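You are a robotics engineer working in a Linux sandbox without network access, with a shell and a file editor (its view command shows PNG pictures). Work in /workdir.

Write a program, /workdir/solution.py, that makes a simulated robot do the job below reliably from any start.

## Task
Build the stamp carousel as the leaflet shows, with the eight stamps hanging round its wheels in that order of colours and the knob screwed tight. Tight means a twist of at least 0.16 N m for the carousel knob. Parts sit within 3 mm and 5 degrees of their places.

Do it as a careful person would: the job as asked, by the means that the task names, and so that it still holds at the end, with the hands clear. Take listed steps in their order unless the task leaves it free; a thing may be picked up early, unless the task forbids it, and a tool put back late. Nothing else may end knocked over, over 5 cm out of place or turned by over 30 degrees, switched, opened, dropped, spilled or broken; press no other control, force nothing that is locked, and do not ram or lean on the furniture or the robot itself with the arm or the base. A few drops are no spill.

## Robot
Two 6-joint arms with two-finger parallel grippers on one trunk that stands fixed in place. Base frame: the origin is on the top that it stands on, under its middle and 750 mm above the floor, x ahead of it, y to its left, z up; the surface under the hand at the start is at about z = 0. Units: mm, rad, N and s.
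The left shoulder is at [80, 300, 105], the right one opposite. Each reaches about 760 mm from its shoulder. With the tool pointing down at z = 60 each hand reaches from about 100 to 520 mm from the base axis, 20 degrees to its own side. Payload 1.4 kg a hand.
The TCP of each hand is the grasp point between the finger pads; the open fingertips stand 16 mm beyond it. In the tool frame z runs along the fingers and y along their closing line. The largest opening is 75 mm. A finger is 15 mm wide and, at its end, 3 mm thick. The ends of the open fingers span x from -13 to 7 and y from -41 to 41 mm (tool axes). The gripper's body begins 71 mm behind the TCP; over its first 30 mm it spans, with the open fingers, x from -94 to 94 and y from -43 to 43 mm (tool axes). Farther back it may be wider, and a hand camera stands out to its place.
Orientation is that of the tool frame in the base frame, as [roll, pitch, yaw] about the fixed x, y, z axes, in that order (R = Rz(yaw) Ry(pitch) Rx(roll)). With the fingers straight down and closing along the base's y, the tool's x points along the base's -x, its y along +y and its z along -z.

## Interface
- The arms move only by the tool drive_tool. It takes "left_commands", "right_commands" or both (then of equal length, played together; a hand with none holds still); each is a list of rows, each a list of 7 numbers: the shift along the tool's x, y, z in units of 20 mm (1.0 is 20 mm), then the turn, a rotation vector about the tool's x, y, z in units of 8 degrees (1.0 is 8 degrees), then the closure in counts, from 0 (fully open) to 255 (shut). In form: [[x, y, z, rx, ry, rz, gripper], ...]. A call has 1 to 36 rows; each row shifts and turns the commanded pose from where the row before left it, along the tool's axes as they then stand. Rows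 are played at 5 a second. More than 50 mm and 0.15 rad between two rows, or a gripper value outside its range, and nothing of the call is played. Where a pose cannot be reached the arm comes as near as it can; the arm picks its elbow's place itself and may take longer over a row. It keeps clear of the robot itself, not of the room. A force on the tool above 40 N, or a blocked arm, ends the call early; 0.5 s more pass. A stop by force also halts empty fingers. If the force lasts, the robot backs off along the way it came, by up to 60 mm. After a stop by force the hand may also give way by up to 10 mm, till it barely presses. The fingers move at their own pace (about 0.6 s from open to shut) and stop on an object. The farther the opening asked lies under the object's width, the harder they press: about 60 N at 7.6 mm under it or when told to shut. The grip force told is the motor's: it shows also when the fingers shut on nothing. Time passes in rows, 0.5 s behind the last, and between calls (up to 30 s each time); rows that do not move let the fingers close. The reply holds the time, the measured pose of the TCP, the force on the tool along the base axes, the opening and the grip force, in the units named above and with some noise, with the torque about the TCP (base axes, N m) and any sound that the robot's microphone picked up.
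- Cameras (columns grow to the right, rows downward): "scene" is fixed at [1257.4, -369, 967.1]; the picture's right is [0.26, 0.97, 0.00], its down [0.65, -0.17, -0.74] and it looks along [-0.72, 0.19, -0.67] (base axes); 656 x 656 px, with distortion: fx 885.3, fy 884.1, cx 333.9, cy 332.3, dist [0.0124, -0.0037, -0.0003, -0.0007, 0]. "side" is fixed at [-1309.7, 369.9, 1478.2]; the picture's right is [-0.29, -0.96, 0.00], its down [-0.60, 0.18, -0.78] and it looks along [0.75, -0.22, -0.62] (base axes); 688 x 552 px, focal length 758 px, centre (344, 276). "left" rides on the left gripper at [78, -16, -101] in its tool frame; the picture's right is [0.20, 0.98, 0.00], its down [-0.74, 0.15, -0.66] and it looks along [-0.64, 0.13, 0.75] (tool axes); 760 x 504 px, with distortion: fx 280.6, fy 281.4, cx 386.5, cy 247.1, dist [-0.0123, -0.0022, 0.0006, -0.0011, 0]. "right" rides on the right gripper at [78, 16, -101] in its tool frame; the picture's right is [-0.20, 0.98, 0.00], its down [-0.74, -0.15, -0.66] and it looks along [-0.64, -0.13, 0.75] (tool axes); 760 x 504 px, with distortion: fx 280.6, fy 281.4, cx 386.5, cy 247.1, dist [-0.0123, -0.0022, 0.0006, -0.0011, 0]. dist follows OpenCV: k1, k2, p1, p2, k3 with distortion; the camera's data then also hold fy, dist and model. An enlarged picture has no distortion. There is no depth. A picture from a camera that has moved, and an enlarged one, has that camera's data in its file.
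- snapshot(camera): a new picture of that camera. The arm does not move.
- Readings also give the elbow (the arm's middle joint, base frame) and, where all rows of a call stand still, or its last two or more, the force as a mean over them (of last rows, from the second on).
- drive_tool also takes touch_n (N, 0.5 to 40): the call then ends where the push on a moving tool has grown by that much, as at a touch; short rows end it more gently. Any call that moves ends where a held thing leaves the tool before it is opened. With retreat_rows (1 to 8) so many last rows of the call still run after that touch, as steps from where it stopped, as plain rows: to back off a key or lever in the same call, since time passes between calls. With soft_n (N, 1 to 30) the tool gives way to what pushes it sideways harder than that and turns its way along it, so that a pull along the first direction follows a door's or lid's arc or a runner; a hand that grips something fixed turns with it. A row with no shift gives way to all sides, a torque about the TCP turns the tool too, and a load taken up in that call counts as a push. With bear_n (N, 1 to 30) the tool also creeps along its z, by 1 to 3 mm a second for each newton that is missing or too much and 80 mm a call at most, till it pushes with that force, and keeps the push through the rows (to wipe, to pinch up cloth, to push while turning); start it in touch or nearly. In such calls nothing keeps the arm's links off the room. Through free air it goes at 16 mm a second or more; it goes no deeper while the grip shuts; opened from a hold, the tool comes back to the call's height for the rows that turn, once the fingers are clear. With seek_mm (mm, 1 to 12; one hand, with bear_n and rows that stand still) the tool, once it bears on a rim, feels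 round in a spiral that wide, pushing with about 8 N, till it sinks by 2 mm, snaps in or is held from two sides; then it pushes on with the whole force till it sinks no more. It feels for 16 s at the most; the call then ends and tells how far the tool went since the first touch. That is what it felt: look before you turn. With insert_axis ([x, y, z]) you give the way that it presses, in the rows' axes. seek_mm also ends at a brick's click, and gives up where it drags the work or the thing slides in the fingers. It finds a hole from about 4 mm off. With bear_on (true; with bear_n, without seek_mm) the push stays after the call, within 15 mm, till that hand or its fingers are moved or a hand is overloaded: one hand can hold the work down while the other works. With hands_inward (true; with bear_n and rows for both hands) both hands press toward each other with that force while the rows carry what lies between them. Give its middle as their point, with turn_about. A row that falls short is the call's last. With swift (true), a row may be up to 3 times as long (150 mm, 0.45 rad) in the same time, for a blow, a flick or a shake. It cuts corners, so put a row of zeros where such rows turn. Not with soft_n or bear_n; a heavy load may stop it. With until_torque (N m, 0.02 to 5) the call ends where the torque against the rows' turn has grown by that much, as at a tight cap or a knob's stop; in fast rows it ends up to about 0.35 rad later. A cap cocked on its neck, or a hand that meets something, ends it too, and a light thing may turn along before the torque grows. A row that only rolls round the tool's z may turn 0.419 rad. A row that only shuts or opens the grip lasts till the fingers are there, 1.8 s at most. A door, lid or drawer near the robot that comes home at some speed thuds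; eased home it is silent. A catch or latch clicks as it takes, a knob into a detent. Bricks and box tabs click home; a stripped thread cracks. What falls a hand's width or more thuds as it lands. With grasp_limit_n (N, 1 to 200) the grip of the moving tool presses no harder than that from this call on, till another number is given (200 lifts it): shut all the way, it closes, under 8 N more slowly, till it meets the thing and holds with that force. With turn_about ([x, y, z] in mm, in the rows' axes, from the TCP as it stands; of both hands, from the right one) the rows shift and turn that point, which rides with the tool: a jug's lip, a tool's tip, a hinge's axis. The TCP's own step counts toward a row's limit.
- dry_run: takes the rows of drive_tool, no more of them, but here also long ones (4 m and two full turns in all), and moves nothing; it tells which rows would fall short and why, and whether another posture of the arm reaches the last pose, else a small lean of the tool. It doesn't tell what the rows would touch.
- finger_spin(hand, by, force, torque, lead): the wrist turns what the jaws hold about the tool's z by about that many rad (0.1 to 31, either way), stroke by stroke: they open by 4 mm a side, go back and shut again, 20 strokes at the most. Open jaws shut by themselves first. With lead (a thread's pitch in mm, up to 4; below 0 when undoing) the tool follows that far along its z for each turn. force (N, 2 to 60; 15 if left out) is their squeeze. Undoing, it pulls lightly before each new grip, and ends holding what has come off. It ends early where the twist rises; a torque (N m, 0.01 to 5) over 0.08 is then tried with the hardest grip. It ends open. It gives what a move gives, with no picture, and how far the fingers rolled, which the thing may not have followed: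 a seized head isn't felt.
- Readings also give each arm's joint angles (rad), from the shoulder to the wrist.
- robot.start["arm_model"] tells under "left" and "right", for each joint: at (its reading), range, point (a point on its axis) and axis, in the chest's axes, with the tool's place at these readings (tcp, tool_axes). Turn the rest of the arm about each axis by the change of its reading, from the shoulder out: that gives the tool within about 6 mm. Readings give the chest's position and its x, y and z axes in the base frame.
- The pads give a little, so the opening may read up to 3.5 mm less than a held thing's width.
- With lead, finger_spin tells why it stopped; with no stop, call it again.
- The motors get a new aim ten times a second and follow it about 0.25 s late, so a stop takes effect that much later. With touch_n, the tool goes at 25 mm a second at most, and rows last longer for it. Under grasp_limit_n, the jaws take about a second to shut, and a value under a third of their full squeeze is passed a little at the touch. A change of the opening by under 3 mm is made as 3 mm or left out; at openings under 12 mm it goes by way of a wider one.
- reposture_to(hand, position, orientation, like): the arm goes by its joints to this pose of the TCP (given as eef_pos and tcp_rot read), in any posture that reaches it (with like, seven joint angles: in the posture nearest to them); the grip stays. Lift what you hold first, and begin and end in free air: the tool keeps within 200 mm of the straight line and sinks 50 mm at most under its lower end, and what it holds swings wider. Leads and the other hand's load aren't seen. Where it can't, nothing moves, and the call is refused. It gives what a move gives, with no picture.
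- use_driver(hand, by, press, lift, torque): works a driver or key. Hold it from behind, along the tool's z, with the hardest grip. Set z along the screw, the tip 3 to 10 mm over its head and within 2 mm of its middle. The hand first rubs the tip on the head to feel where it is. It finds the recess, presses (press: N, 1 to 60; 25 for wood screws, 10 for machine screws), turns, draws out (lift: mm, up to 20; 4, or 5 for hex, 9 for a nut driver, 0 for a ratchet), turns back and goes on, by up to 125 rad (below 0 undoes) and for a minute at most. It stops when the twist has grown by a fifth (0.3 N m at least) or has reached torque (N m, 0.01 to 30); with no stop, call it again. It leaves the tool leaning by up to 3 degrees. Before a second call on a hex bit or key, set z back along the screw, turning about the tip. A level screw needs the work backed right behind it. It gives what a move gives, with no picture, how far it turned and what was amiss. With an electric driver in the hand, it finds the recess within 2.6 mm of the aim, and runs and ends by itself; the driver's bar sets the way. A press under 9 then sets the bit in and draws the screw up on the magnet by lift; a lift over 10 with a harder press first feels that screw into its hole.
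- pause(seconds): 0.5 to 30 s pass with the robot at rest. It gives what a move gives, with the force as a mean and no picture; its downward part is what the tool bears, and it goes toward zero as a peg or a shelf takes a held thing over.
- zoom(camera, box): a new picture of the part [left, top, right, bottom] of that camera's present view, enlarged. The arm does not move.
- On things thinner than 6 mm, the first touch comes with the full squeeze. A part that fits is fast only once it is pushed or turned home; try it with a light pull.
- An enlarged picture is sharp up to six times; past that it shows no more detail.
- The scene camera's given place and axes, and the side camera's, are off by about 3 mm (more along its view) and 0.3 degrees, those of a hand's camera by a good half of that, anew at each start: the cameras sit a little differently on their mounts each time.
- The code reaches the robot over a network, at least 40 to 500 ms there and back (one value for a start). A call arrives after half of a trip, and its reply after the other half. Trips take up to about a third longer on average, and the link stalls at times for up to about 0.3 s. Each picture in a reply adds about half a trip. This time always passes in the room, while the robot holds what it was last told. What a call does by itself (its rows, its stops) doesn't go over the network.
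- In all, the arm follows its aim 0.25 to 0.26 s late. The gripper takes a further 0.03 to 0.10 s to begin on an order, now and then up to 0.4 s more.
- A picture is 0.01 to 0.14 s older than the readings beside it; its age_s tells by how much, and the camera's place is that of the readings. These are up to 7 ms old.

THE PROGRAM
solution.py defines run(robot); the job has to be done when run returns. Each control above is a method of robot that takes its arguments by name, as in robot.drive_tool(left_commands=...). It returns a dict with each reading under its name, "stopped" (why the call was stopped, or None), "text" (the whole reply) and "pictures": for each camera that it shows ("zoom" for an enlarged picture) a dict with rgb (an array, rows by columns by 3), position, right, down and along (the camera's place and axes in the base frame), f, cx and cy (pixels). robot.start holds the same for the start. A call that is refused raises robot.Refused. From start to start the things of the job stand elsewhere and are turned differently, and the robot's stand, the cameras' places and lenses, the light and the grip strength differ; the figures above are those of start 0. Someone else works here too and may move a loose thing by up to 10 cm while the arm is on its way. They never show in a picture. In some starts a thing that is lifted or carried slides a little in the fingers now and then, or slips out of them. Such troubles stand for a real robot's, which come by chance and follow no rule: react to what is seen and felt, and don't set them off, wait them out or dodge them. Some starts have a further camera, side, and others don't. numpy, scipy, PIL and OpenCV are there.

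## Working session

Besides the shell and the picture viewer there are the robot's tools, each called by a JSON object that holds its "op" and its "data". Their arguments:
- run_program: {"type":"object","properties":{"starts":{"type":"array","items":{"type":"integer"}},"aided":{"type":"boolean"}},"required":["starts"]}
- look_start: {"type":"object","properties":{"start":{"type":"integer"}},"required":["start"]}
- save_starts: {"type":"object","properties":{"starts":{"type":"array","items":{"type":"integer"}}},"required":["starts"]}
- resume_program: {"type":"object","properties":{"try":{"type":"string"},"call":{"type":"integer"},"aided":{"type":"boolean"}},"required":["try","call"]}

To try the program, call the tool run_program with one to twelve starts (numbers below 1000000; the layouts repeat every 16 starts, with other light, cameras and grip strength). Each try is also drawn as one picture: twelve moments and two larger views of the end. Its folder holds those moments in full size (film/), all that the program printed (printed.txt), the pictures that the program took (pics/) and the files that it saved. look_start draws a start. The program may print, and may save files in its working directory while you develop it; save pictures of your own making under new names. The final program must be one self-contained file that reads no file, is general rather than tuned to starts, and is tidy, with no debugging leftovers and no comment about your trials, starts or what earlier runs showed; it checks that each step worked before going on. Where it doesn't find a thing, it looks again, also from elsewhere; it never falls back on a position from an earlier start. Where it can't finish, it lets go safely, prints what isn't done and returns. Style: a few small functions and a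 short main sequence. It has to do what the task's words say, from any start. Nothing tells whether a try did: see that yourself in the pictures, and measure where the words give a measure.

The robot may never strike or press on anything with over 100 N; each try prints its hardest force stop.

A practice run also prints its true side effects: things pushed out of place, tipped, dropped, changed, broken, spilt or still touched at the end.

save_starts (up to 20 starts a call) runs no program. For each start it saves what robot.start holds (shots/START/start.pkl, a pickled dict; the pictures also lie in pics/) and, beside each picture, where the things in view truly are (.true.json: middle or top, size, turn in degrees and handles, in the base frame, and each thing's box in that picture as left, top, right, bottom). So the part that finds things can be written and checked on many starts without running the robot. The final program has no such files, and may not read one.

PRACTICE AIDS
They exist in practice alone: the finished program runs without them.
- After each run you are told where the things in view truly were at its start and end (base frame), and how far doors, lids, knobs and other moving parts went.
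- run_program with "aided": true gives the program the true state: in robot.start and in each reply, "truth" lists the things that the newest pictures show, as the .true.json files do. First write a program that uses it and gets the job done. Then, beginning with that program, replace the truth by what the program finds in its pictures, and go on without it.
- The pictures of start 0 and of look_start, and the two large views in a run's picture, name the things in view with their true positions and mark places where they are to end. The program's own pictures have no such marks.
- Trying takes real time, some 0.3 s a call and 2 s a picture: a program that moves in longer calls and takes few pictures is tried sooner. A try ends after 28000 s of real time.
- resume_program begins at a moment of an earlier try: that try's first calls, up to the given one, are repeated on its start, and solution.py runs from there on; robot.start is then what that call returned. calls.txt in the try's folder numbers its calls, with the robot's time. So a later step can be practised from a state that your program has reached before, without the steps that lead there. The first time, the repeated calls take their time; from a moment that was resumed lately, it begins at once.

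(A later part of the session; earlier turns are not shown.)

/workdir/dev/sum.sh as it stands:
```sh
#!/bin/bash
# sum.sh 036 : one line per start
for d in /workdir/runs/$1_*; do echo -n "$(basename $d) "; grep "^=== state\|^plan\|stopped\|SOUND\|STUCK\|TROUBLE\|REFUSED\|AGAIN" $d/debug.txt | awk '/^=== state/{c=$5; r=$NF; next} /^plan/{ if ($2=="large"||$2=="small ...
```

{"op": "run_program", "data": {"starts": [4005,4006,4014,4008,4013], "aided": true}}

```text
start 4005: the program ran to its end; ended at 578 s after 322 calls; force stops 0; side effects: none; picture: runs/055_start4005/film.png
truly, at the start (base frame, mm): carousel foot middle [376.0, -35.0, 91.0], turned -135.0 degrees; spacer tube middle [201.0, 75.0, 36.0], turned -89.0 degrees; large stamp wheel middle [238.0, 172.0, 19.0], turned -36.0 degrees; urgent stamp middle [432.0, -222.0, 43.0], turned -45.0 degrees; shipped stamp middle [187.0, -11.0, 43.0], turned -36.0 degrees; checked stamp middle [641.0, -203.0, 43.0], turned 127.0 degrees; draft stamp middle [225.0, 24.0, 43.0], turned 12.0 degrees; void stamp middle [151.0, 80.0, 43.0], turned 59.0 degrees; spacer tube middle [504.0, -334.0, 36.0], turned -45.0 degrees; small stamp wheel middle [540.0, -169.0, 19.0], turned -45.0 degrees; filed stamp middle [97.0, -83.0, 14.0], turned -31.0 degrees; received stamp middle [387.0, -268.0, 43.0], turned -45.0 degrees; export stamp middle [712.0, -249.0, 35.0], turned -50.0 degrees; carousel knob middle [572.0, -275.0, 20.0], turned -45.0 degrees; tape roll middle [403.0, 382.0, 24.0], turned -135.0 degrees; right stamp board middle [510.0, -235.0, 12.0], turned -45.0 degrees
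truly, at the end (base frame, mm): carousel foot middle [376.0, -35.0, 91.0], turned -135.0 degrees; spacer tube middle [376.0, -35.0, 100.0], turned -120.0 degrees; large stamp wheel middle [376.0, -34.0, 139.0], turned -24.0 degrees; urgent stamp middle [432.0, -222.0, 43.0], turned -45.0 degrees; shipped stamp middle [187.0, -11.0, 43.0], turned -36.0 degrees; checked stamp middle [641.0, -203.0, 43.0], turned 127.0 degrees; draft stamp middle [225.0, 24.0, 43.0], turned 12.0 degrees; void stamp middle [151.0, 80.0, 43.0], turned 59.0 degrees; spacer tube middle [376.0, -35.0, 45.0], turned -23.0 degrees; small stamp wheel middle [540.0, -169.0, 19.0], turned -45.0 degrees; filed stamp middle [97.0, -83.0, 14.0], turned -31.0 degrees; received stamp middle [387.0, -268.0, 43.0], turned -45.0 degrees; export stamp middle [712.0, -249.0, 35.0], turned -50.0 degrees; carousel knob middle [572.0, -275.0, 20.0], turned -45.0 degrees; left stamp board middle [198.0, 117.0, 12.0], turned -36.0 degrees; tape roll middle [403.0, 382.0, 24.0], turned -135.0 degrees
Trouble: the left arm was stopped: the part slipped out of its fingers
Trouble: the carousel is not where it was
Trouble: the carousel is not where it was
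Trouble: the carousel is not where it was
Trouble: the carousel is not where it was
Trouble: the carousel is not where it was
Not done (the carousel is not where it was). Not fitted: tube, small wheel, black, blue, green, orange, purple, red, white, yellow, knob. The knob may not be tight.

start 4006: the program ran to its end; ended at 1745 s after 1465 calls; force stops 0; side effects: none; picture: runs/055_start4006/film.png
truly, at the start (base frame, mm): carousel foot middle [351.0, -51.0, 91.0], turned -57.0 degrees; spacer tube middle [112.0, 69.0, 36.0], turned -108.0 degrees; large stamp wheel middle [235.0, 173.0, 19.0], turned -37.0 degrees; urgent stamp middle [440.0, -224.0, 43.0], turned -49.0 degrees; shipped stamp middle [89.0, 116.0, 43.0], turned -91.0 degrees; checked stamp middle [434.0, -316.0, 43.0], turned -49.0 degrees; draft stamp middle [173.0, 67.0, 43.0], turned -45.0 degrees; void stamp middle [154.0, -4.0, 43.0], turned 127.0 degrees; spacer tube middle [502.0, -342.0, 36.0], turned -49.0 degrees; small stamp wheel middle [615.0, -166.0, 19.0], turned -140.0 degrees; filed stamp middle [219.0, 21.0, 43.0], turned -45.0 degrees; received stamp middle [391.0, -266.0, 43.0], turned -49.0 degrees; export stamp middle [483.0, -273.0, 43.0], turned -49.0 degrees; carousel knob middle [666.0, -312.0, 12.0], turned -117.0 degrees; right stamp board middle [517.0, -244.0, 12.0], turned -49.0 degrees; tape roll middle [403.0, 382.0, 24.0], turned -135.0 degrees
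truly, at the end (base frame, mm): carousel foot middle [352.0, -51.0, 91.0], turned -57.0 degrees; spacer tube middle [352.0, -51.0, 46.0], turned -107.0 degrees; large stamp wheel middle [352.0, -50.0, 84.0], turned -40.0 degrees; urgent stamp middle [303.0, -31.0, 65.0], turned -21.0 degrees; shipped stamp middle [317.0, -91.0, 65.0], turned -142.0 degrees; checked stamp middle [379.0, -95.0, 65.0], turned -25.0 degrees; draft stamp middle [402.0, -39.0, 65.0], turned -85.0 degrees; void stamp middle [355.0, 1.0, 65.0], turned 169.0 degrees; spacer tube middle [352.0, -51.0, 123.0], turned -46.0 degrees; small stamp wheel middle [352.0, -51.0, 161.0], turned -112.0 degrees; filed stamp middle [315.0, -36.0, 142.0], turned -32.0 degrees; received stamp middle [357.0, -89.0, 142.0], turned 19.0 degrees; export stamp middle [382.0, -27.0, 142.0], turned -18.0 degrees; carousel knob middle [352.0, -51.0, 185.0], turned 39.0 degrees; left stamp board middle [205.0, 99.0, 12.0], turned -45.0 degrees; tape roll middle [403.0, 382.0, 24.0], turned -135.0 degrees
Trouble: the part in the fingers is not to be made out
Trouble: the part in the fingers is not to be made out
Trouble: the left arm was stopped: it fell short
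The carousel is built and its knob is tight.

start 4014: the program ran to its end; ended at 2379 s after 1484 calls; force stops 0; side effects: none; picture: runs/055_start4014/film.png
truly, at the start (base frame, mm): carousel foot middle [352.0, -30.0, 91.0], turned 152.0 degrees; spacer tube middle [207.0, 7.0, 36.0], turned 174.0 degrees; large stamp wheel middle [246.0, 160.0, 19.0], turned -41.0 degrees; urgent stamp middle [435.0, -221.0, 43.0], turned -47.0 degrees; shipped stamp middle [152.0, 5.0, 43.0], turned -40.0 degrees; checked stamp middle [432.0, -313.0, 43.0], turned -47.0 degrees; draft stamp middle [120.0, 44.0, 43.0], turned -168.0 degrees; void stamp middle [104.0, -102.0, 14.0], turned 128.0 degrees; spacer tube middle [714.0, -230.0, 28.0], turned 139.0 degrees; small stamp wheel middle [570.0, -138.0, 19.0], turned 138.0 degrees; filed stamp middle [66.0, -61.0, 14.0], turned 132.0 degrees; received stamp middle [388.0, -265.0, 43.0], turned -47.0 degrees; export stamp middle [480.0, -268.0, 43.0], turned -47.0 degrees; carousel knob middle [589.0, -265.0, 20.0], turned -60.0 degrees; tape roll middle [403.0, 382.0, 24.0], turned -135.0 degrees; right stamp board middle [513.0, -237.0, 12.0], turned -47.0 degrees
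truly, at the end (base frame, mm): carousel foot middle [351.0, -29.0, 91.0], turned 152.0 degrees; spacer tube middle [351.0, -29.0, 46.0], turned 129.0 degrees; large stamp wheel middle [352.0, -29.0, 84.0], turned -85.0 degrees; urgent stamp middle [396.0, -56.0, 65.0], turned 3.0 degrees; shipped stamp middle [390.0, 5.0, 65.0], turned -38.0 degrees; checked stamp middle [331.0, 19.0, 65.0], turned -56.0 degrees; draft stamp middle [300.0, -34.0, 65.0], turned -2.0 degrees; void stamp middle [340.0, -80.0, 65.0], turned -159.0 degrees; spacer tube middle [351.0, -29.0, 123.0], turned -177.0 degrees; small stamp wheel middle [351.0, -30.0, 161.0], turned 176.0 degrees; filed stamp middle [382.0, -51.0, 142.0], turned 88.0 degrees; received stamp middle [354.0, 9.0, 142.0], turned 7.0 degrees; export stamp middle [315.0, -47.0, 142.0], turned -8.0 degrees; carousel knob middle [351.0, -29.0, 185.0], turned -4.0 degrees; left stamp board middle [201.0, 109.0, 12.0], turned -41.0 degrees; tape roll middle [403.0, 382.0, 24.0], turned -135.0 degrees
Trouble: the left arm was stopped: the part slipped out of its fingers
Trouble: a part is not where it was
The carousel is built and its knob is tight.

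start 4008: the program ran to its end; ended at 1476 s after 1232 calls; force stops 0; side effects: none; picture: runs/055_start4008/film.png
truly, at the start (base frame, mm): carousel foot middle [365.0, -43.0, 91.0], turned -67.0 degrees; spacer tube middle [125.0, 53.0, 36.0], turned 66.0 degrees; large stamp wheel middle [251.0, 179.0, 19.0], turned -59.0 degrees; urgent stamp middle [449.0, -210.0, 43.0], turned -39.0 degrees; shipped stamp middle [144.0, 2.0, 43.0], turned -86.0 degrees; checked stamp middle [459.0, -302.0, 43.0], turned -39.0 degrees; draft stamp middle [173.0, 67.0, 43.0], turned -45.0 degrees; void stamp middle [36.0, 169.0, 14.0], turned -137.0 degrees; spacer tube middle [615.0, -220.0, 36.0], turned 168.0 degrees; small stamp wheel middle [581.0, -114.0, 19.0], turned -123.0 degrees; filed stamp middle [205.0, -16.0, 43.0], turned 75.0 degrees; received stamp middle [409.0, -261.0, 43.0], turned -39.0 degrees; export stamp middle [500.0, -251.0, 43.0], turned -39.0 degrees; carousel knob middle [696.0, -257.0, 12.0], turned 54.0 degrees; tape roll middle [403.0, 382.0, 24.0], turned -135.0 degrees; right stamp board middle [528.0, -216.0, 12.0], turned -39.0 degrees
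truly, at the end (base frame, mm): carousel foot middle [366.0, -44.0, 91.0], turned -68.0 degrees; spacer tube middle [366.0, -44.0, 46.0], turned 41.0 degrees; large stamp wheel middle [367.0, -44.0, 84.0], turned -107.0 degrees; urgent stamp middle [398.0, -86.0, 65.0], turned 3.0 degrees; shipped stamp middle [415.0, -26.0, 65.0], turned -88.0 degrees; checked stamp middle [365.0, 9.0, 65.0], turned -33.0 degrees; draft stamp middle [316.0, -28.0, 65.0], turned -6.0 degrees; void stamp middle [337.0, -87.0, 65.0], turned -46.0 degrees; spacer tube middle [367.0, -44.0, 123.0], turned -147.0 degrees; small stamp wheel middle [367.0, -43.0, 161.0], turned -86.0 degrees; filed stamp middle [387.0, -76.0, 142.0], turned 90.0 degrees; received stamp middle [383.0, -9.0, 142.0], turned -15.0 degrees; export stamp middle [328.0, -46.0, 142.0], turned -30.0 degrees; carousel knob middle [366.0, -44.0, 185.0], turned 105.0 degrees; left stamp board middle [205.0, 99.0, 12.0], turned -45.0 degrees; tape roll middle [403.0, 382.0, 24.0], turned -135.0 degrees
The carousel is built and its knob is tight.

start 4013: the program ran to its end; ended at 1567 s after 1220 calls; force stops 0; side effects: none; picture: runs/055_start4013/film.png
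truly, at the start (base frame, mm): carousel foot middle [307.0, -75.0, 91.0], turned 132.0 degrees; spacer tube middle [103.0, 64.0, 36.0], turned -147.0 degrees; large stamp wheel middle [262.0, 156.0, 19.0], turned -42.0 degrees; urgent stamp middle [460.0, -219.0, 43.0], turned -45.0 degrees; shipped stamp middle [203.0, 63.0, 43.0], turned 88.0 degrees; checked stamp middle [460.0, -311.0, 43.0], turned -45.0 degrees; draft stamp middle [142.0, 96.0, 43.0], turned 136.0 degrees; void stamp middle [109.0, 8.0, 43.0], turned -126.0 degrees; spacer tube middle [643.0, -242.0, 36.0], turned -120.0 degrees; small stamp wheel middle [590.0, -133.0, 19.0], turned -108.0 degrees; filed stamp middle [130.0, -115.0, 14.0], turned -32.0 degrees; received stamp middle [414.0, -265.0, 43.0], turned -45.0 degrees; export stamp middle [506.0, -265.0, 43.0], turned -45.0 degrees; carousel knob middle [686.0, -271.0, 12.0], turned -109.0 degrees; tape roll middle [403.0, 382.0, 24.0], turned -135.0 degrees; right stamp board middle [537.0, -233.0, 12.0], turned -45.0 degrees
truly, at the end (base frame, mm): carousel foot middle [308.0, -75.0, 91.0], turned 132.0 degrees; spacer tube middle [308.0, -75.0, 46.0], turned 163.0 degrees; large stamp wheel middle [309.0, -75.0, 84.0], turned -95.0 degrees; urgent stamp middle [353.0, -48.0, 65.0], turned -34.0 degrees; shipped stamp middle [296.0, -23.0, 65.0], turned 92.0 degrees; checked stamp middle [256.0, -70.0, 65.0], turned 21.0 degrees; draft stamp middle [288.0, -123.0, 65.0], turned 78.0 degrees; void stamp middle [348.0, -109.0, 65.0], turned -144.0 degrees; spacer tube middle [308.0, -75.0, 123.0], turned -89.0 degrees; small stamp wheel middle [309.0, -76.0, 161.0], turned -120.0 degrees; filed stamp middle [342.0, -56.0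, 142.0], turned -71.0 degrees; received stamp middle [275.0, -56.0, 142.0], turned -42.0 degrees; export stamp middle [308.0, -114.0, 142.0], turned 11.0 degrees; carousel knob middle [308.0, -75.0, 185.0], turned -37.0 degrees; left stamp board middle [216.0, 105.0, 12.0], turned -42.0 degrees; tape roll middle [403.0, 382.0, 24.0], turned -135.0 degrees
The carousel is built and its knob is tight.
```

```bash
cd /workdir; dev/sum.sh 055 | cut -c1-900; grep -v "^route\|crept" runs/055_start4005/debug.txt | sed -n '/=== state 02/,/=== state 03/p' | cut -c1-220 | head -90
```

```text
055_start4005 tube(r) [SOUND 99 heard: thud] large(l) [stopped left [-0.16 -0.1  -3.49  3.78 -0.17 -0.46] ['time: 244.5', "left joints allow a turn about the tool's ] [TROUBLE the left arm was stopped: the part slipped out of its fingers 122] tube(r) large(r) [AGAIN 0.17] [TROUBLE the carousel is not where it was 278] [AGAIN 0.28] [TROUBLE the carousel is not where it was 288] [AGAIN 0.28] [TROUBLE the carousel is not where it was 298] [AGAIN 0.34] [TROUBLE the carousel is not where it was 308] [AGAIN 0.3] [TROUBLE the carousel is not where it was 318] calls 318 real 662
055_start4006 tube(r) large(l) [REFUSED] large(r) [SOUND 166 heard: thud] blue(r) black(l) red(r) green(r) yellow(l) [stopped left [ 2.31  2.62  3.13 -6.21  1.62  2.2 ] ['time: 523.8', "left hand out of reach, approached as far ] tube(r) small(r) purple(r) orange(l) white(r) knob*(r) [TROUBLE the part in the fingers is not to be made out 791] [TROUBLE the part in the fingers is not to be made out 865] [stopped left [ 0.27 -0.    1.86 -2.73  0.08  0.25] ['time: 1054.4', "left hand out of reach, approached as far] [stopped left [-0.13 -0.02  1.76 -2.41 -0.15 -0.14] ['time: 1055.1', "left hand out of reach, approached as far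] [stopped left [-0.16  0.12  1.98 -2.75 -0.17 -0.17] ['time: 1055.9', "left hand out of reach, approached as far] [stopped left [-0.15  0.25  2.25 -3.14 -0.17 -0.17] ['time: 1056.6', "left hand out of reach, approached as far] [stopped left [-12.95  -6.17  -5.62  19.43 
055_start4008 tube(l) [SOUND 103 heard: thud] large(r) yellow(l) blue(l) red(r) green(r) black*(l) tube(r) small(r) orange(l) white(r) purple(r) knob(r) calls 768 real 1290
055_start4013 tube(r) [SOUND 100 heard: thud] large(r) blue(l) yellow(r) black(r) green(r) red(r) tube(r) small(r) purple(r) white(r) orange*(l) knob(r) calls 766 real 1330
055_start4014 tube(r) [SOUND 106 heard: thud] large(r) yellow(l) [SOUND 186 heard: thud] [stopped left [ 0.37  0.79 -0.24 -0.3   0.35  0.6 ] ['time: 363.2', "left joints allow a turn about the tool's ] [TROUBLE the left arm was stopped: the part slipped out of its fingers 186] blue(l) red(r) green(r) black*(l) yellow*(l) [TROUBLE a part is not where it was 509] yellow*(l) tube(r) small(r) purple(r) white(r) orange*(r) knob(r) calls 1009 real 2083
=== state 02 call 105 time 91.7 218.2 real 237
plan large wheel 14.95 left (17, 24) 35.0 330.0 False
spot left [0.98] [-1.62 -1.8   5.33] in hand [ 2.35 -1.7  89.07] [0.88 0.69 0.82]
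spot left [0.95] [ 0.2   0.53 -0.22] in hand [ 2.42  0.06 44.67] [0.9  0.79 0.84]
spot left [0.92] [-0.04  0.26 -0.18] in hand [ 3.59 -0.7  12.82] [0.76 0.78 0.86]
gripped left 22.1 24 21.1 off [-1.38 -0.23 -0.85]
stopped left [-0.16 -0.1  -3.49  3.78 -0.17 -0.46] ['time: 244.5', "left joints allow a turn about the tool's z of: [2.967, -1.571]", 'stopped in row 1 (left hand): the held thing left the tool; the commanded pose is now
TROUBLE the left arm was stopped: the part slipped out of its fingers 122
=== state trouble0 call 122 time 244.5 218.2 real 268
carousel [-4  4  0] 1.67
measure right [0.92 0.92 0.   0.  ] [ 4.3 -3.2 -3.6 -0.4  0.6 -0. ] [-0.4 -1.9 -0.6  0.2  0.5 -0. ]
   truth carousel[376, -35, 91]t0y-135 spacer[376, -35, 46]t0y-23
measure right [0.9  0.91 0.   0.  ] [-1.6 -2.8 -3.1 -0.   0.2  0. ] [-0.7 -0.1 -1.2 -0.1  0.9 -0. ]
   truth carousel[376, -35, 91]t0y-135 spacer[376, -35, 46]t0y-23
   CHECK tube 0.99 1.0 [ 1.94  1.28 -1.44] [-0.22  0.64 -0.  ]
candidates 22.0 (0, np.float64(11.0)) [0.93 0.33 0.37 0.37 0.24 0.34]
candidates 22.0 (0, np.float64(11.0)) [0.98 0.33 0.32 0.29 0.31 0.27]
candidates 69.0 (0, np.float64(34.5)) [0.91 0.95 0.87 0.87 0.93 0.88 0.92 0.48 0.29 0.25 0.41 0.29 0.39]
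candidates 69.0 (1.631882850614698, 13.8) [0.86 0.55 0.48 0.49 0.42 0.41 0.4  0.4  0.27 0.4  0.4  0.37]
candidates 55.0 (0, np.float64(27.5)) [0.97 0.21 0.23 0.22 0.25 0.15 0.18]
candidates 55.0 (1.5707963267948966, 9) [0.36 0.56 0.2  0.69 0.18 0.26]
leaning [0.8  0.76 0.18 0.56 0.5  0.37 0.25 0.21 0.19 0.19 0.32 0.28 0.24 0.24]
candidates 24.0 (0, np.float64(12.0)) [1.   0.37 0.46 0.47 0.24 0.29]
found large wheel [232.69 177.75  17.02] [ 0.01 -0.    1.  ] 0.93
found small wheel [ 542.6  -170.68   15.64] [0. 0. 1.] 0.98
found blue [184.85 -11.25  41.84] [ 0. -0.  1.] 0.95
found black [148.18  80.25  41.89] [ 0. -0.  1.] 0.93
found white [ 387.68 -271.69   41.2 ] [-0. -0.  1.] 0.92
found purple [ 708.74 -251.97   36.7 ] [-0.  0.  1.] 0.91
found red [ 433.94 -222.19   39.71] [-0.  0.  1.] 0.88
found yellow [223.88  24.18  41.79] [ 0. -0.  1.] 0.87
found green [ 648.26 -203.29   37.66] [-0.  0.  1.] 0.87
found orange [ 94.61 -83.    17.12] [-0.54 -0.84 -0.07] 0.86
found tube [199.68  74.03  34.19] [ 0. -0.  1.] 0.97
found tube [197.75  92.04  12.52] [-0.13  0.97 -0.19] 0.8
found knob [ 574.88 -278.8    16.9 ] [-0. -0.  1.] 1.0
plan tube 20.37 right (45, 18) 35.0 100.0 False
spot right [1.] [-2.61  1.97  3.78] in hand [  7.72   0.83 102.78] [0.94 0.96 0.83 0.93 0.79]
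spot right [0.99] [-0.11 -0.26  0.08] in hand [ 9.14 -1.08 53.8 ] [0.94 1.   0.85 0.88 0.72]
spot right [0.99] [0.07 0.01 0.42] in hand [10.36  0.4  22.23] [0.87 0.94 0.79 0.89 0.71]
gripped right 16.8 18 25.9 off [ 0.97  1.71 -0.85]
load right 0.99 [-0.81  0.16 -0.13] [ 0.17 -0.31 -0.32]
measure right [0.91 0.77 0.99 0.88] [ 0.8  0.9  3.   0.4 -0.  -0. ] [ 1.2  1.2  0.6 -0.2  0.5 -0. ] [ 0.8 -0.4 -3.5 -0.4  0.9 -0. ]
   truth carousel[376, -35, 91]t0y-135 spacer[375, -34, 233]t0y-150 spacer[376, -35, 46]t0y-23
over the rod [-0.69  0.75 24.03] [0.43 0.87]
measure right [0.9  0.8  0.99 0.96] [-0.3  0.4  0.4 -0.  -0.  -0. ] [ 0.2  0.2  0.1  0.1 -0.  -0. ] [ 1.  -0.9 -4.  -0.4  1.   0. ]
   truth carousel[376, -35, 91]t0y-135 spacer[377, -34, 213]t0y-150 spacer[376, -35, 46]t0y-23
over the rod [0.65 0.4  4.36] [0.4  0.28]
measure right [0.89 0.77 0.99 0.89] [-0.1 -0.2  0.4  0.  -0.  -0. ] [ 0.1  0.2 -0.1  0.   0.1 -0. ] [ 0.9 -0.4 -4.3 -0.4  1.   0. ]
   truth carousel[376, -35, 91]t0y-135 spacer[377, -34, 201]t0y-150 spacer[376, -35, 46]t0y-23
over the rod [ 0.67  0.34 -8.71] [0.48 0.3 ]
measure right [0.68 0.8  0.   0.  ] [ 1.3  0.4 -1.  -0.1  0.1  0. ] [-2.3 -1.8 -3.4 -0.3  0.9  0. ]
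   truth carousel[376, -35, 91]t0y-135 spacer[376, -35, 101]t0y-120 spacer[376, -35, 46]t0y-23
   CHECK tube 0.63 0.83 [ 0.04  0.28 -0.71] [ 0.46  0.55 -0.  ]
=== state 02 call 222 time 411.2 445.1 real 524
plan large wheel 14.32 right (17, 24) 40.0 10.0 False
spot right [0.94] [ 1.74 -1.09  0.87] in hand [ 2.09 -1.29 96.73] [0.83 0.8  0.26]
spot right [0.92] [ 2.38 -1.04 -0.68] in hand [ 2.38 -1.42 47.54] [0.79 0.61 0.34]
spot right [0.96] [0.28 0.02 0.36] in hand [ 3.29 -0.7  12.33] [0.8  0.   0.22]
gripped right 22.3 24 21.3 off [ 1.69 -2.31 -0.61]
load right 0.94 [0.45 0.21 0.22] [ 1.26 -0.06  1.19]
measure right [0.6  0.81 0.9  0.88] [ 0.4  0.1  0.1  0.  -0.1 -0.1] [-1.6 -1.   1.5  0.3  0.1  0. ] [ 1.   0.3 -4.3 -0.3  1.  -0.2]
   truth carousel[376, -35, 91]t0y-135 spacer[376, -35, 101]t0y-120 large[369, -35, 211]t2y-24 spacer[376, -35, 46]t0y-23
over the rod [-6.68 -0.81 17.47] [1.67 1.5 ]
measure right [0.66 0.84 0.91 0.89] [ 0.1  0.   0.1  0.1 -0.  -0.1] [ 0.4 -0.8  0.4  0.1 -0.   0. ] [ 0.9  1.2 -4.6 -0.3  1.1 -0.3]
   truth carousel[376, -35, 91]t0y-135 spacer[376, -35, 101]t0y-120 large[376, -33, 196]t2y-24 spacer[376, -35, 46]t0y-23
over the rod [-0.98  0.85  3.18] [1.78 1.43]
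measure right [0.57 0.79 0.9  0.89] [ 0.1  0.3 -0.1  0.  -0.  -0. ] [-0.7  0.9 -0.   0.1  0.1  0. ] [ 1.4  0.4 -4.4 -0.3  1.1 -0.3]
   truth carousel[376, -35, 91]t0y-135 spacer[376, -35, 101]t0y-120 large[377, -36, 197]t2y-24 spacer[376, -35, 46]t0y-23
over the rod [ 0.42 -0.9   3.49] [1.63 1.5 ]
measure right [0.65 0.79 0.89 0.91] [-0.1  0.4  0.1  0.  -0.  -0.1] [ 0.1 -0.1  0.3 -0.   0.   0. ] [ 1.2  0.7 -4.5 -0.3  1.1 -0.4]
   truth carousel[376, -35, 91]t0y-135 spacer[376, -35, 101]t0y-120 large[377, -35, 186]t2y-24 spacer[376, -35, 46]t0y-23
over the rod [-0.05 -0.09 -7.27] [1.52 1.33]
AGAIN 0.17
measure right [0.25 0.   0.   0.  ] [-1.59] [ 8.1  6.5 19.   1.5  0.  -0. ] [0. 0. 0. 0. 0. 0.]
   truth carousel[376, -35, 91]t0y-135 spacer[376, -35, 100]t0y-120 large[376, -34, 139]t0y-24 spacer[376, -35, 45]t0y-23
TROUBLE the carousel is not where it was 278
=== state trouble1 call 278 time 494.2 528.1 real 622
carousel [-4  0  0] 0.41
AGAIN 0.28
measure right [0.28 0.   0.   0.  ] [4.5] [ 6.7 -2.1 -6.   0.8  0.8  0. ] [0. 0. 0. 0. 0. 0.]
   truth carousel[376, -35, 91]t0y-135 spacer[376, -35, 100]t0y-120 large[376, -34, 139]t0y-24 spacer[376, -35, 45]t0y-23
TROUBLE the carousel is not where it was 288
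=== state trouble2 call 288 time 538.1 535.3 real 633
carousel [0 0 0] 0.53
AGAIN 0.28
measure right [0.29 0.   0.   0.  ] [2.36] [ 5.2 -2.2 -4.6  0.3  0.7  0. ] [0. 0. 0. 0. 0. 0.]
   truth carousel[376, -35, 91]t0y-135 spacer[376, -35, 100]t0y-120 large[376, -34, 139]t0y-24 spacer[376, -35, 45]t0y-23
TROUBLE the carousel is not where it was 298
=== state trouble3 call 298 time 545.2 548.0 real 642
```

```bash
cd /workdir && grep -v "crept\|candidates\|CHECK" runs/055_start4006/debug.txt | sed -n '/=== state 13/,/^stroke/p' | sed -E 's/   truth .*(carousel\[[^]]*\][^ ]*)$/   truth last \1/' | cut -c1-250 | head -110
```

```text
=== state 13 call 678 time 800.0 846.8 real 1110
plan knob 45.14 right (2.5, 15.6) -140.0 0.0 False
route right 1 82.14
route right 1 82.14
spot right [0.98 0.69] [-0.97  0.59  0.43] in hand [ 8.08  0.58 98.36] []
route right 1 89.44
spot right [0.95] [-0.48  2.53  0.68] in hand [ 9.98  2.39 50.05] []
spot right [0.58] [0.63 1.58 1.52] in hand [ 9.89  0.92 17.73] []
gripped right 14.1 15.6 22.5 off [ 0.06  0.74 -0.3 ]
load right 0.96 [ 0.32 -0.62  0.27] [ 0.23  0.67 -0.3 ]
route right 1 57.27
route right 1 44.38
load right 0.92 [-0.   -0.04  0.02] [-0.02  0.03  0.07]
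route left 2 38.84
spot left [0.95] [ 2.36 -2.08 -8.2 ] in hand [-0.86  6.42 99.46] [0.25 0.2 ]
spot left [0.88] [-1.77 -0.2   2.11] in hand [ 6.28 -2.24 42.44] [0.14 0.21 0.44]
spot left [0.88] [-0.39  0.62 -0.23] in hand [ 3.43  0.6  11.47] [0.08 0.19 0.32]
gripped left 27.0 28 23.6 off [ 1.13  0.57 -1.79]
route right 1 61.8
load left 0.83 [0.95 1.27 1.74] [ 0.12 -0.27 -0.62]
route left 1 36.3
measure left [0.9  0.74 0.73 0.62] [-2.9  1.2  1.6 -1.5 -0.2  0.1] [-0.47] [-0.43] [ 2.1  5.1  1.5 -0.2 -0.2  0. ] [-1.6 -3.6 -2.2  0.2  0.8  0.1]
   truth last carousel[346, -54, 217]t0y33
over the thread [-4.84 -3.44 22.47] [0.31 1.23] [-1.7, 2.0, -1.9]
measure left [0.86 0.72 0.87 0.56] [-0.8 -0.4  0.3  0.6  0.9 -0.1] [-0.07] [0.] [-0.8 -0.1 -0.   0.   0.2  0. ] [-1.2 -3.8 -2.1  0.1  0.7  0.2]
   truth last carousel[349, -50, 196]t1y51
over the thread [-0.76  0.53  2.15] [ 0.92 -0.98] [-0.7, 1.0, -0.9]
measure left [0.85 0.73 0.84 0.38] [-1.2 -0.3  0.7  0.2  0.4 -0.1] [0.03] [0.03] [-0.1  0.2  0.2 -0.1  0.1  0. ] [-1.3 -4.3 -2.5  0.1  0.8  0.3]
   truth last carousel[348, -52, 197]t1y51
over the thread [-1.68 -0.79  2.27] [ 0.68 -0.52] [1.0, -1.1, 0.6]
measure left [0.85 0.72 0.92 0.18] [-0.7 -0.7  0.4 -0.3 -0.3 -0.2] [0.14] [-0.02] [ 1.8  1.2 -0.2 -0.   0.   0. ] [-2.9 -5.4 -2.3  0.2  0.8  0.3]
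   truth last carousel[346, -52, 194]t1y43
over the thread [-2.21 -2.15 -1.16] [-0.45  0.18] [-0.9, -0.9, 1.2]
measure left [0.81 0.72 0.89 0.27] [-2.5  0.9  0.9 -0.3 -0.  -0.1] [-0.05] [-0.02] [ 0.3  0.1 -0.3 -0.  -0.1  0. ] [-3.  -5.4 -2.1  0.1  0.8  0.2]
   truth last carousel[348, -49, 194]t1y34
over the thread [-1.22  0.68 -0.68] [-0.04  0.57] [0.3, -1.1, 0.3]
measure left [0.84 0.72 0.78 0.72] [-2.2  1.   1.   0.5  0.6 -0.1] [-0.15] [-0.09] [-0.1 -0.6 -0.1  0.   0.   0. ] [-3.  -4.8 -1.7  0.1  0.8  0.3]
   truth last carousel[348, -49, 194]t1y25
over the thread [-1.58  1.77 -0.4 ] [ 0.21 -0.21] [-0.4, 0.0, 1.1]
measure left [0.83 0.72 0.41 0.69] [-1.3  1.3  0.5  0.3  0.3  0. ] [0.12] [0.12] [ 0.7  0.2 -0.2 -0.   0.   0. ] [-3.5 -4.9 -1.6  0.2  0.7  0.2]
   truth last carousel[348, -51, 194]t2y16
over the thread [-1.55  0.83 -0.67] [-0.34  0.03] [-2.3, 1.2, -0.9]
measure left [0.85 0.73 0.52 0.47] [ 0.1 -0.8 -0.5  1.3  1.9 -0.1] [-0.05] [0.05] [-2.2 -0.8  0.5  0.1  0.   0. ] [-1.4 -4.4 -2.   0.2  0.7  0.1]
   truth last carousel[350, -51, 197]t2y51
over the thread [1.05 1.47 2.14] [ 2.21 -2.1 ] [0.2, 0.5, 0.3]
measure left [0.86 0.73 0.43 0.55] [-0.2 -0.   0.1  0.8  0.8 -0.1] [0.17] [0.06] [ 1.2  0.8 -0.   0.   0.1  0. ] [-2.7 -5.1 -2.1  0.1  0.8  0.1]
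   truth last carousel[346, -52, 197]t3y51
over the thread [-1.71  0.81  1.83] [ 1.05 -1.46] [-0.1, -0.3, 0.7]
measure left [0.85 0.73 0.44 0.63] [-1.5  0.6  0.9  1.3  1.2 -0.1] [-0.01] [0.02] [ 0.4  0.1  0.  -0.1 -0.   0. ] [-3.  -5.  -2.3  0.2  0.8  0.1]
   truth last carousel[345, -52, 193]t4y43
over the thread [-2.54  1.66 -1.87] [ 1.46 -1.93] [-0.3, -1.3, 1.2]
measure left [0.83 0.72 0.29 0.46] [-1.3  1.2  0.5  1.   0.8  0.1] [0.05] [-0.08] [ 0.2 -0.2  0.1 -0.1 -0.1  0. ] [-3.2 -4.9 -2.4  0.2  0.8  0.2]
   truth last carousel[345, -53, 193]t6y34
TROUBLE the part in the fingers is not to be made out 791
=== state trouble0 call 791 time 970.3 912.1 real 1307
route left 1 40.7
route right 1 86.67
carousel [-4  0  0] 0.73
measure right [0.74 0.81 0.   0.  ] [-10.26] [-4.] [ 0.3 -5.4 -2.   0.2  0.9 -0. ] [ 1.2  4.8 -4.8  0.8 -0.4 -0. ]
   truth carousel[351, -51, 91]t0y-57 spacer[351, -51, 46]t0y-106 large[351, -51, 84]t0y-40 urgent[303, -31, 65]t1y-21 shipped[317, -91, 65]t1y-141 checked[378, -95, 65]t0y-25 draft[401, -39, 65]t1y-83 void[354, 1, 65]t2y171 spacer[351, -51, 123]t0y-
route left 1 84.83
route right 1 86.67
load left 0.89 [-1.49 -3.67  0.17] [ 0.11 -6.79  1.01]
route left 1 41.1
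measure left [0.87 0.74 0.82 0.66] [-2.9  1.3  1.1  0.3  1.   0. ] [-0.44] [-0.06] [ 4.5  5.5  1.2 -0.2 -0.   0. ] [-2.9 -5.6 -2.   0.2  0.9 -0.1]
   truth last carousel[340, -55, 216]t1y34
over the thread [-10.68  -3.77  21.69] [ 1.39 -1.32] [-0.4, 0.8, 0.0]
measure left [0.86 0.73 0.84 0.6 ] [-0.9 -0.   0.5 -0.1 -0.2 -0.1] [-0.12] [-0.03] [-2.6 -1.   0.1  0.1  0.1 -0. ] [-0.3 -4.7 -2.2  0.1  0.7 -0. ]
   truth last carousel[351, -50, 199]t1y52
over the thread [1.71 1.2  4.93] [-0.33  0.09] [0.0, 0.4, 0.0]
measure left [0.84 0.73 0.79 0.56] [-1.1 -0.4  0.4 -0.4 -0.1 -0. ] [-0.05] [-0.1] [0.3 0.3 0.1 0.  0.  0. ] [-0.7 -5.  -2.   0.1  0.8  0.1]
   truth last carousel[348, -51, 196]t0y52
over the thread [-1.04 -0.71  1.4 ] [0.06 0.08] [-0.3, 0.0, -0.1]
measure left [0.85 0.72 0.9  0.33] [-1.1 -0.3  0.3 -0.1 -0.2 -0.1] [0.15] [0.06] [ 1.6  1.2 -0.1 -0.1  0.   0. ] [-2.1 -6.2 -2.1  0.2  0.8  0.1]
   truth last carousel[346, -52, 194]t0y44
over the thread [-2.91 -2.13 -1.05] [-0.06  0.47] [0.8, -2.3, 1.0]
measure left [0.83 0.74 0.91 0.25] [-1.2 -0.5  0.7 -0.3 -0.  -0.1] [-0.05] [-0.09] [ 0.3  0.1 -0.   0.  -0.1 -0. ] [-2.3 -6.1 -2.2  0.2  0.8  0.2]
   truth last carousel[347, -49, 194]t0y35
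over the thread [-0.82 -0.68 -1.21] [-0.11  0.9 ] [-0.8, -0.6, -0.3]
measure left [0.84 0.73 0.7  0.18] [-1.  -0.5  0.7  0.2  0.4 -0.1] [0.02] [-0.1] [ 0.1 -0.2  0.1 -0.  -0.   0. ] [-2.4 -5.8 -2.3  0.2  0.8  0.2]
   truth last carousel[347, -48, 194]t1y26
over the thread [-0.5  -0.33 -1.36] [0.01 0.46] [0.0, -0.2, 0.8]
measure left [0.84 0.73 0.51 0.24] [-0.5  0.4  0.4  2.6  1.2  0. ] [-0.04] [0.21] [ 0.3 -0.1 -0.3 -0.   0.   0. ] [-2.9 -5.8 -1.9  0.2  0.8  0.1]
   truth last carousel[346, -47, 193]t2y16
over the thread [-0.82  1.83 -2.27] [ 0.39 -1.93] [-0.8, 1.4, -1.1]
measure left [0.87 0.73 0.55 0.19] [-0.5 -0.1  0.5  0.7  0.7 -0.1] [0.01] [0.11] [-2.  -1.2  0.5  0.1  0.1  0. ] [-0.9 -4.5 -2.4  0.1  0.7  0. ]
   truth last carousel[346, -50, 199]t3y52
over the thread [-0.27  1.7   3.6 ] [ 0.87 -1.11] [0.5, 0.6, -0.5]
measure left [0.85 0.73 0.46 0.38] [-1.1  0.4  0.7  0.3  0.1 -0.1] [0.01] [-0.06] [-0.2 -0.  -0.  -0.   0.   0. ] [-0.7 -4.5 -2.3  0.1  0.7  0. ]
   truth last carousel[344, -52, 199]t4y52
over the thread [-1.53  0.5   2.99] [ 0.44 -0.97] [1.2, -1.6, 0.3]
measure left [0.85 0.73 0.52 0.26] [-0.8 -0.4  0.4 -0.2 -0.3 -0.2] [0.14] [0.06] [ 1.8  1.3 -0.  -0.  -0.   0. ] [-2.4 -5.8 -2.4  0.2  0.8  0. ]
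   truth last carousel[342, -52, 194]t4y44
over the thread [-2.04 -1.34 -2.29] [ 0.09 -0.05] [0.8, 0.1, -0.1]
measure left [0.84 0.72 0.38 0.11] [-0.4  0.1  0.8  0.7  0.5 -0.1] [-0.03] [-0.08] [-0.2 -0.3 -0.  -0.1 -0.1 -0. ] [-2.  -5.3 -2.5  0.3  0.8 -0. ]
   truth last carousel[342, -50, 193]t4y35
TROUBLE the part in the fingers is not to be made out 865
=== state trouble1 call 865 time 1035.9 982.6 real 1422
route left 1 40.09
route right 1 86.67
carousel [-4  0  0] 0.82
measure right [0.75 0.82 0.   0.  ] [-7.61] [-6.39] [ 0.1 -5.3 -2.4  0.2  0.8 -0. ] [ 0.4  3.2 -4.1  0.7 -0.4 -0.2]
   truth carousel[351, -51, 91]t0y-57 spacer[351, -51, 46]t0y-106 large[351, -51, 84]t0y-40 urgent[303, -31, 65]t1y-21 shipped[317, -91, 65]t1y-141 checked[378, -95, 65]t0y-25 draft[401, -39, 65]t1y-83 void[354, 1, 65]t2y171 spacer[351, -51, 123]t0y-
route left 1 84.85
route right 1 86.67
load left 0.8 [-1.87 -2.8   1.97] [ 0.45 -1.54  0.8 ]
route left 1 43.55
stopped left [ 0.27 -0.    1.86 -2.73  0.08  0.25] ['time: 1054.4', "left hand out of reach, approached as far as the arm can: row 1 (row 1: the arm would meet the robot's body; short by 5.0 mm and 0.0 rad)", "left joints allow a turn about the tool'
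stopped left [-0.13 -0.02  1.76 -2.41 -0.15 -0.14] ['time: 1055.1', "left hand out of reach, approached as far as the arm can: row 1 (row 1: the arm would meet the robot's body; short by 7.0 mm and 0.017 rad)", "left joints allow a turn about the too
stopped left [-0.16  0.12  1.98 -2.75 -0.17 -0.17] ['time: 1055.9', "left hand out of reach, approached as far as the arm can: row 1 (row 1: the arm would meet the robot's body; short by 10.0 mm and 0.017 rad)", "left joints allow a turn about the to
```

```bash
cd /workdir && grep -v "crept\|candidates\|CHECK" runs/055_start4006/debug.txt | sed -n '/=== state trouble1/,/^stroke/p' | sed -E 's/   truth .*(carousel\[[^]]*\][^ ]*)$/   truth last \1/' | cut -c1-200 | tail -n +12 | grep -v "^route" | head -60; ls runs/055_start4006/dbg | awk '/load/{print NR": "$0}' | tail -8; ls runs/055_start4006/dbg | wc -l
```

```text
stopped left [-0.13 -0.02  1.76 -2.41 -0.15 -0.14] ['time: 1055.1', "left hand out of reach, approached as far as the arm can: row 1 (row 1: the arm would meet the robot's body; short by 7.0 mm and 0.
stopped left [-0.16  0.12  1.98 -2.75 -0.17 -0.17] ['time: 1055.9', "left hand out of reach, approached as far as the arm can: row 1 (row 1: the arm would meet the robot's body; short by 10.0 mm and 0
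stopped left [-0.15  0.25  2.25 -3.14 -0.17 -0.17] ['time: 1056.6', "left hand out of reach, approached as far as the arm can: row 1 (row 1: the arm would meet the robot's body; short by 11.0 mm and 0
stopped left [-12.95  -6.17  -5.62  19.43  -6.98 -13.78] ['time: 1058.7', "left hand out of reach, approached as far as the arm can: row 1 (row 1: the arm would meet the robot's body; short by 11.0 mm
TROUBLE the left arm was stopped: it fell short 886
=== state trouble2 call 886 time 1058.7 1047.5 real 1452
carousel [0 4 0] 0.99
measure right [0.73 0.79 0.   0.  ] [-4.07] [-3.95] [-0.1 -3.3 -1.2  0.1  0.8 -0. ] [-0.5  2.4 -4.1  0.7 -0.2 -0.3]
   truth carousel[351, -51, 91]t0y-57 spacer[351, -51, 46]t0y-106 large[351, -51, 84]t0y-40 urgent[303, -31, 65]t1y-21 shipped[317, -91, 65]t1y-141 checked[378, -95, 65]t0y-25 draft[401, -39, 65]t1y-8
measure right [0.72 0.78 0.   0.  ] [-0.07] [-0.11] [ 0.9 -0.  -1.2  0.1  0.7 -0. ] [-0.5  2.2 -4.9  0.7 -0.1 -0.1]
   truth carousel[351, -51, 91]t0y-57 spacer[351, -51, 46]t0y-106 large[351, -51, 84]t0y-40 urgent[303, -31, 65]t1y-21 shipped[317, -91, 65]t1y-141 checked[378, -95, 65]t0y-25 draft[401, -39, 65]t1y-8
found knob [227.34 176.65  16.06] [0. 0. 1.] 0.99
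plan knob 21.82 right (16, 28) 35.0 70.0 False
spot right [0.96 0.46] [-0.07 -0.46  7.52] in hand [-5.94 -0.18 84.04] []
spot right [0.91] [ 1.56 -1.1   0.83] in hand [ 2.03 -2.2  43.17] []
spot right [0.92] [ 0.4  -0.74  0.12] in hand [ 2.14  0.31 11.69] []
gripped right 27.0 28 22.3 off [ 2.66 -0.14 -0.27]
load right 0.93 [-0.79 -0.68  0.02] [-0.31 -0.23  0.6 ]
measure right [0.77 0.81 0.84 0.51] [-0.3 -0.8  0.4 -0.9  1.6 -0.1] [-0.2] [0.04] [-0.4 -0.4  3.9  0.3 -0.5 -0. ] [ 0.6  2.4 -8.3  0.3  0.3  0.1]
   truth last carousel[351, -52, 212]t1y36
over the thread [ 0.03 -1.   17.85] [2.43 1.66] [0.1, -0.5, 0.0]
measure right [0.7  0.81 0.89 0.76] [-0.4 -1.1 -0.1 -0.1  0.2 -0.1] [0.2] [-0.01] [ 0.6 -0.6 -0.2  0.   0.1  0. ] [-0.1  3.1 -8.1  0.3  0.3  0. ]
   truth last carousel[349, -52, 199]t2y54
over the thread [-1.45 -0.48  4.86] [-0.13  0.43] [-1.2, 0.0, 0.4]
measure right [0.69 0.82 0.88 0.78] [-0.3 -0.5 -0.6  0.   0.2 -0.1] [0.02] [0.22] [-0.4  0.4 -0.2 -0.   0.   0. ] [ 0.3  2.8 -7.9  0.3  0.2 -0.2]
   truth last carousel[351, -52, 196]t2y54
over the thread [-0.4  -0.55  1.62] [0.31 0.45] [0.4, -0.2, -1.8]
measure right [0.72 0.81 0.91 0.72] [ 0.2 -0.3 -0.4 -0.1  0.1  0. ] [0.03] [0.09] [-0.6  0.5  0.7 -0.   0.   0. ] [ 0.8  2.3 -8.6  0.3  0.2 -0.3]
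   truth last carousel[352, -51, 194]t2y46
over the thread [ 1.63 -0.16 -0.55] [-0.61 -0.01] [0.4, 0.0, 2.4]
measure right [0.77 0.8  0.84 0.7 ] [ 0.2 -0.4 -0.4 -0.9  1.5 -0. ] [-0.33] [-0.16] [-0.  -0.4 -0.5 -0.  -0.  -0. ] [ 0.8  2.6 -8.1  0.3  0.3 -0.1]
   truth last carousel[351, -51, 191]t0y37
over the thread [-0.59  0.22 -3.51] [1.33 0.68] [0.3, -0.3, -2.7]
measure right [0.75 0.81 0.   0.  ] [-0.05] [0.01] [ 0.2  0.1  0.2 -0.  -0.  -0. ] [ 0.7  2.3 -8.4  0.4  0.3 -0.1]
   truth last carousel[351, -51, 191]t0y37
=== state 14 call 995 time 1182.9 1215.3 real 1595
stroke right 35.0 13
151: 151_load.jpg
165: 165_load.jpg
177: 177_load.jpg
178: 178_load.jpg
182: 182_load.jpg
207: 207_load.jpg
232: 232_load.jpg
252: 252_load.jpg
286
```

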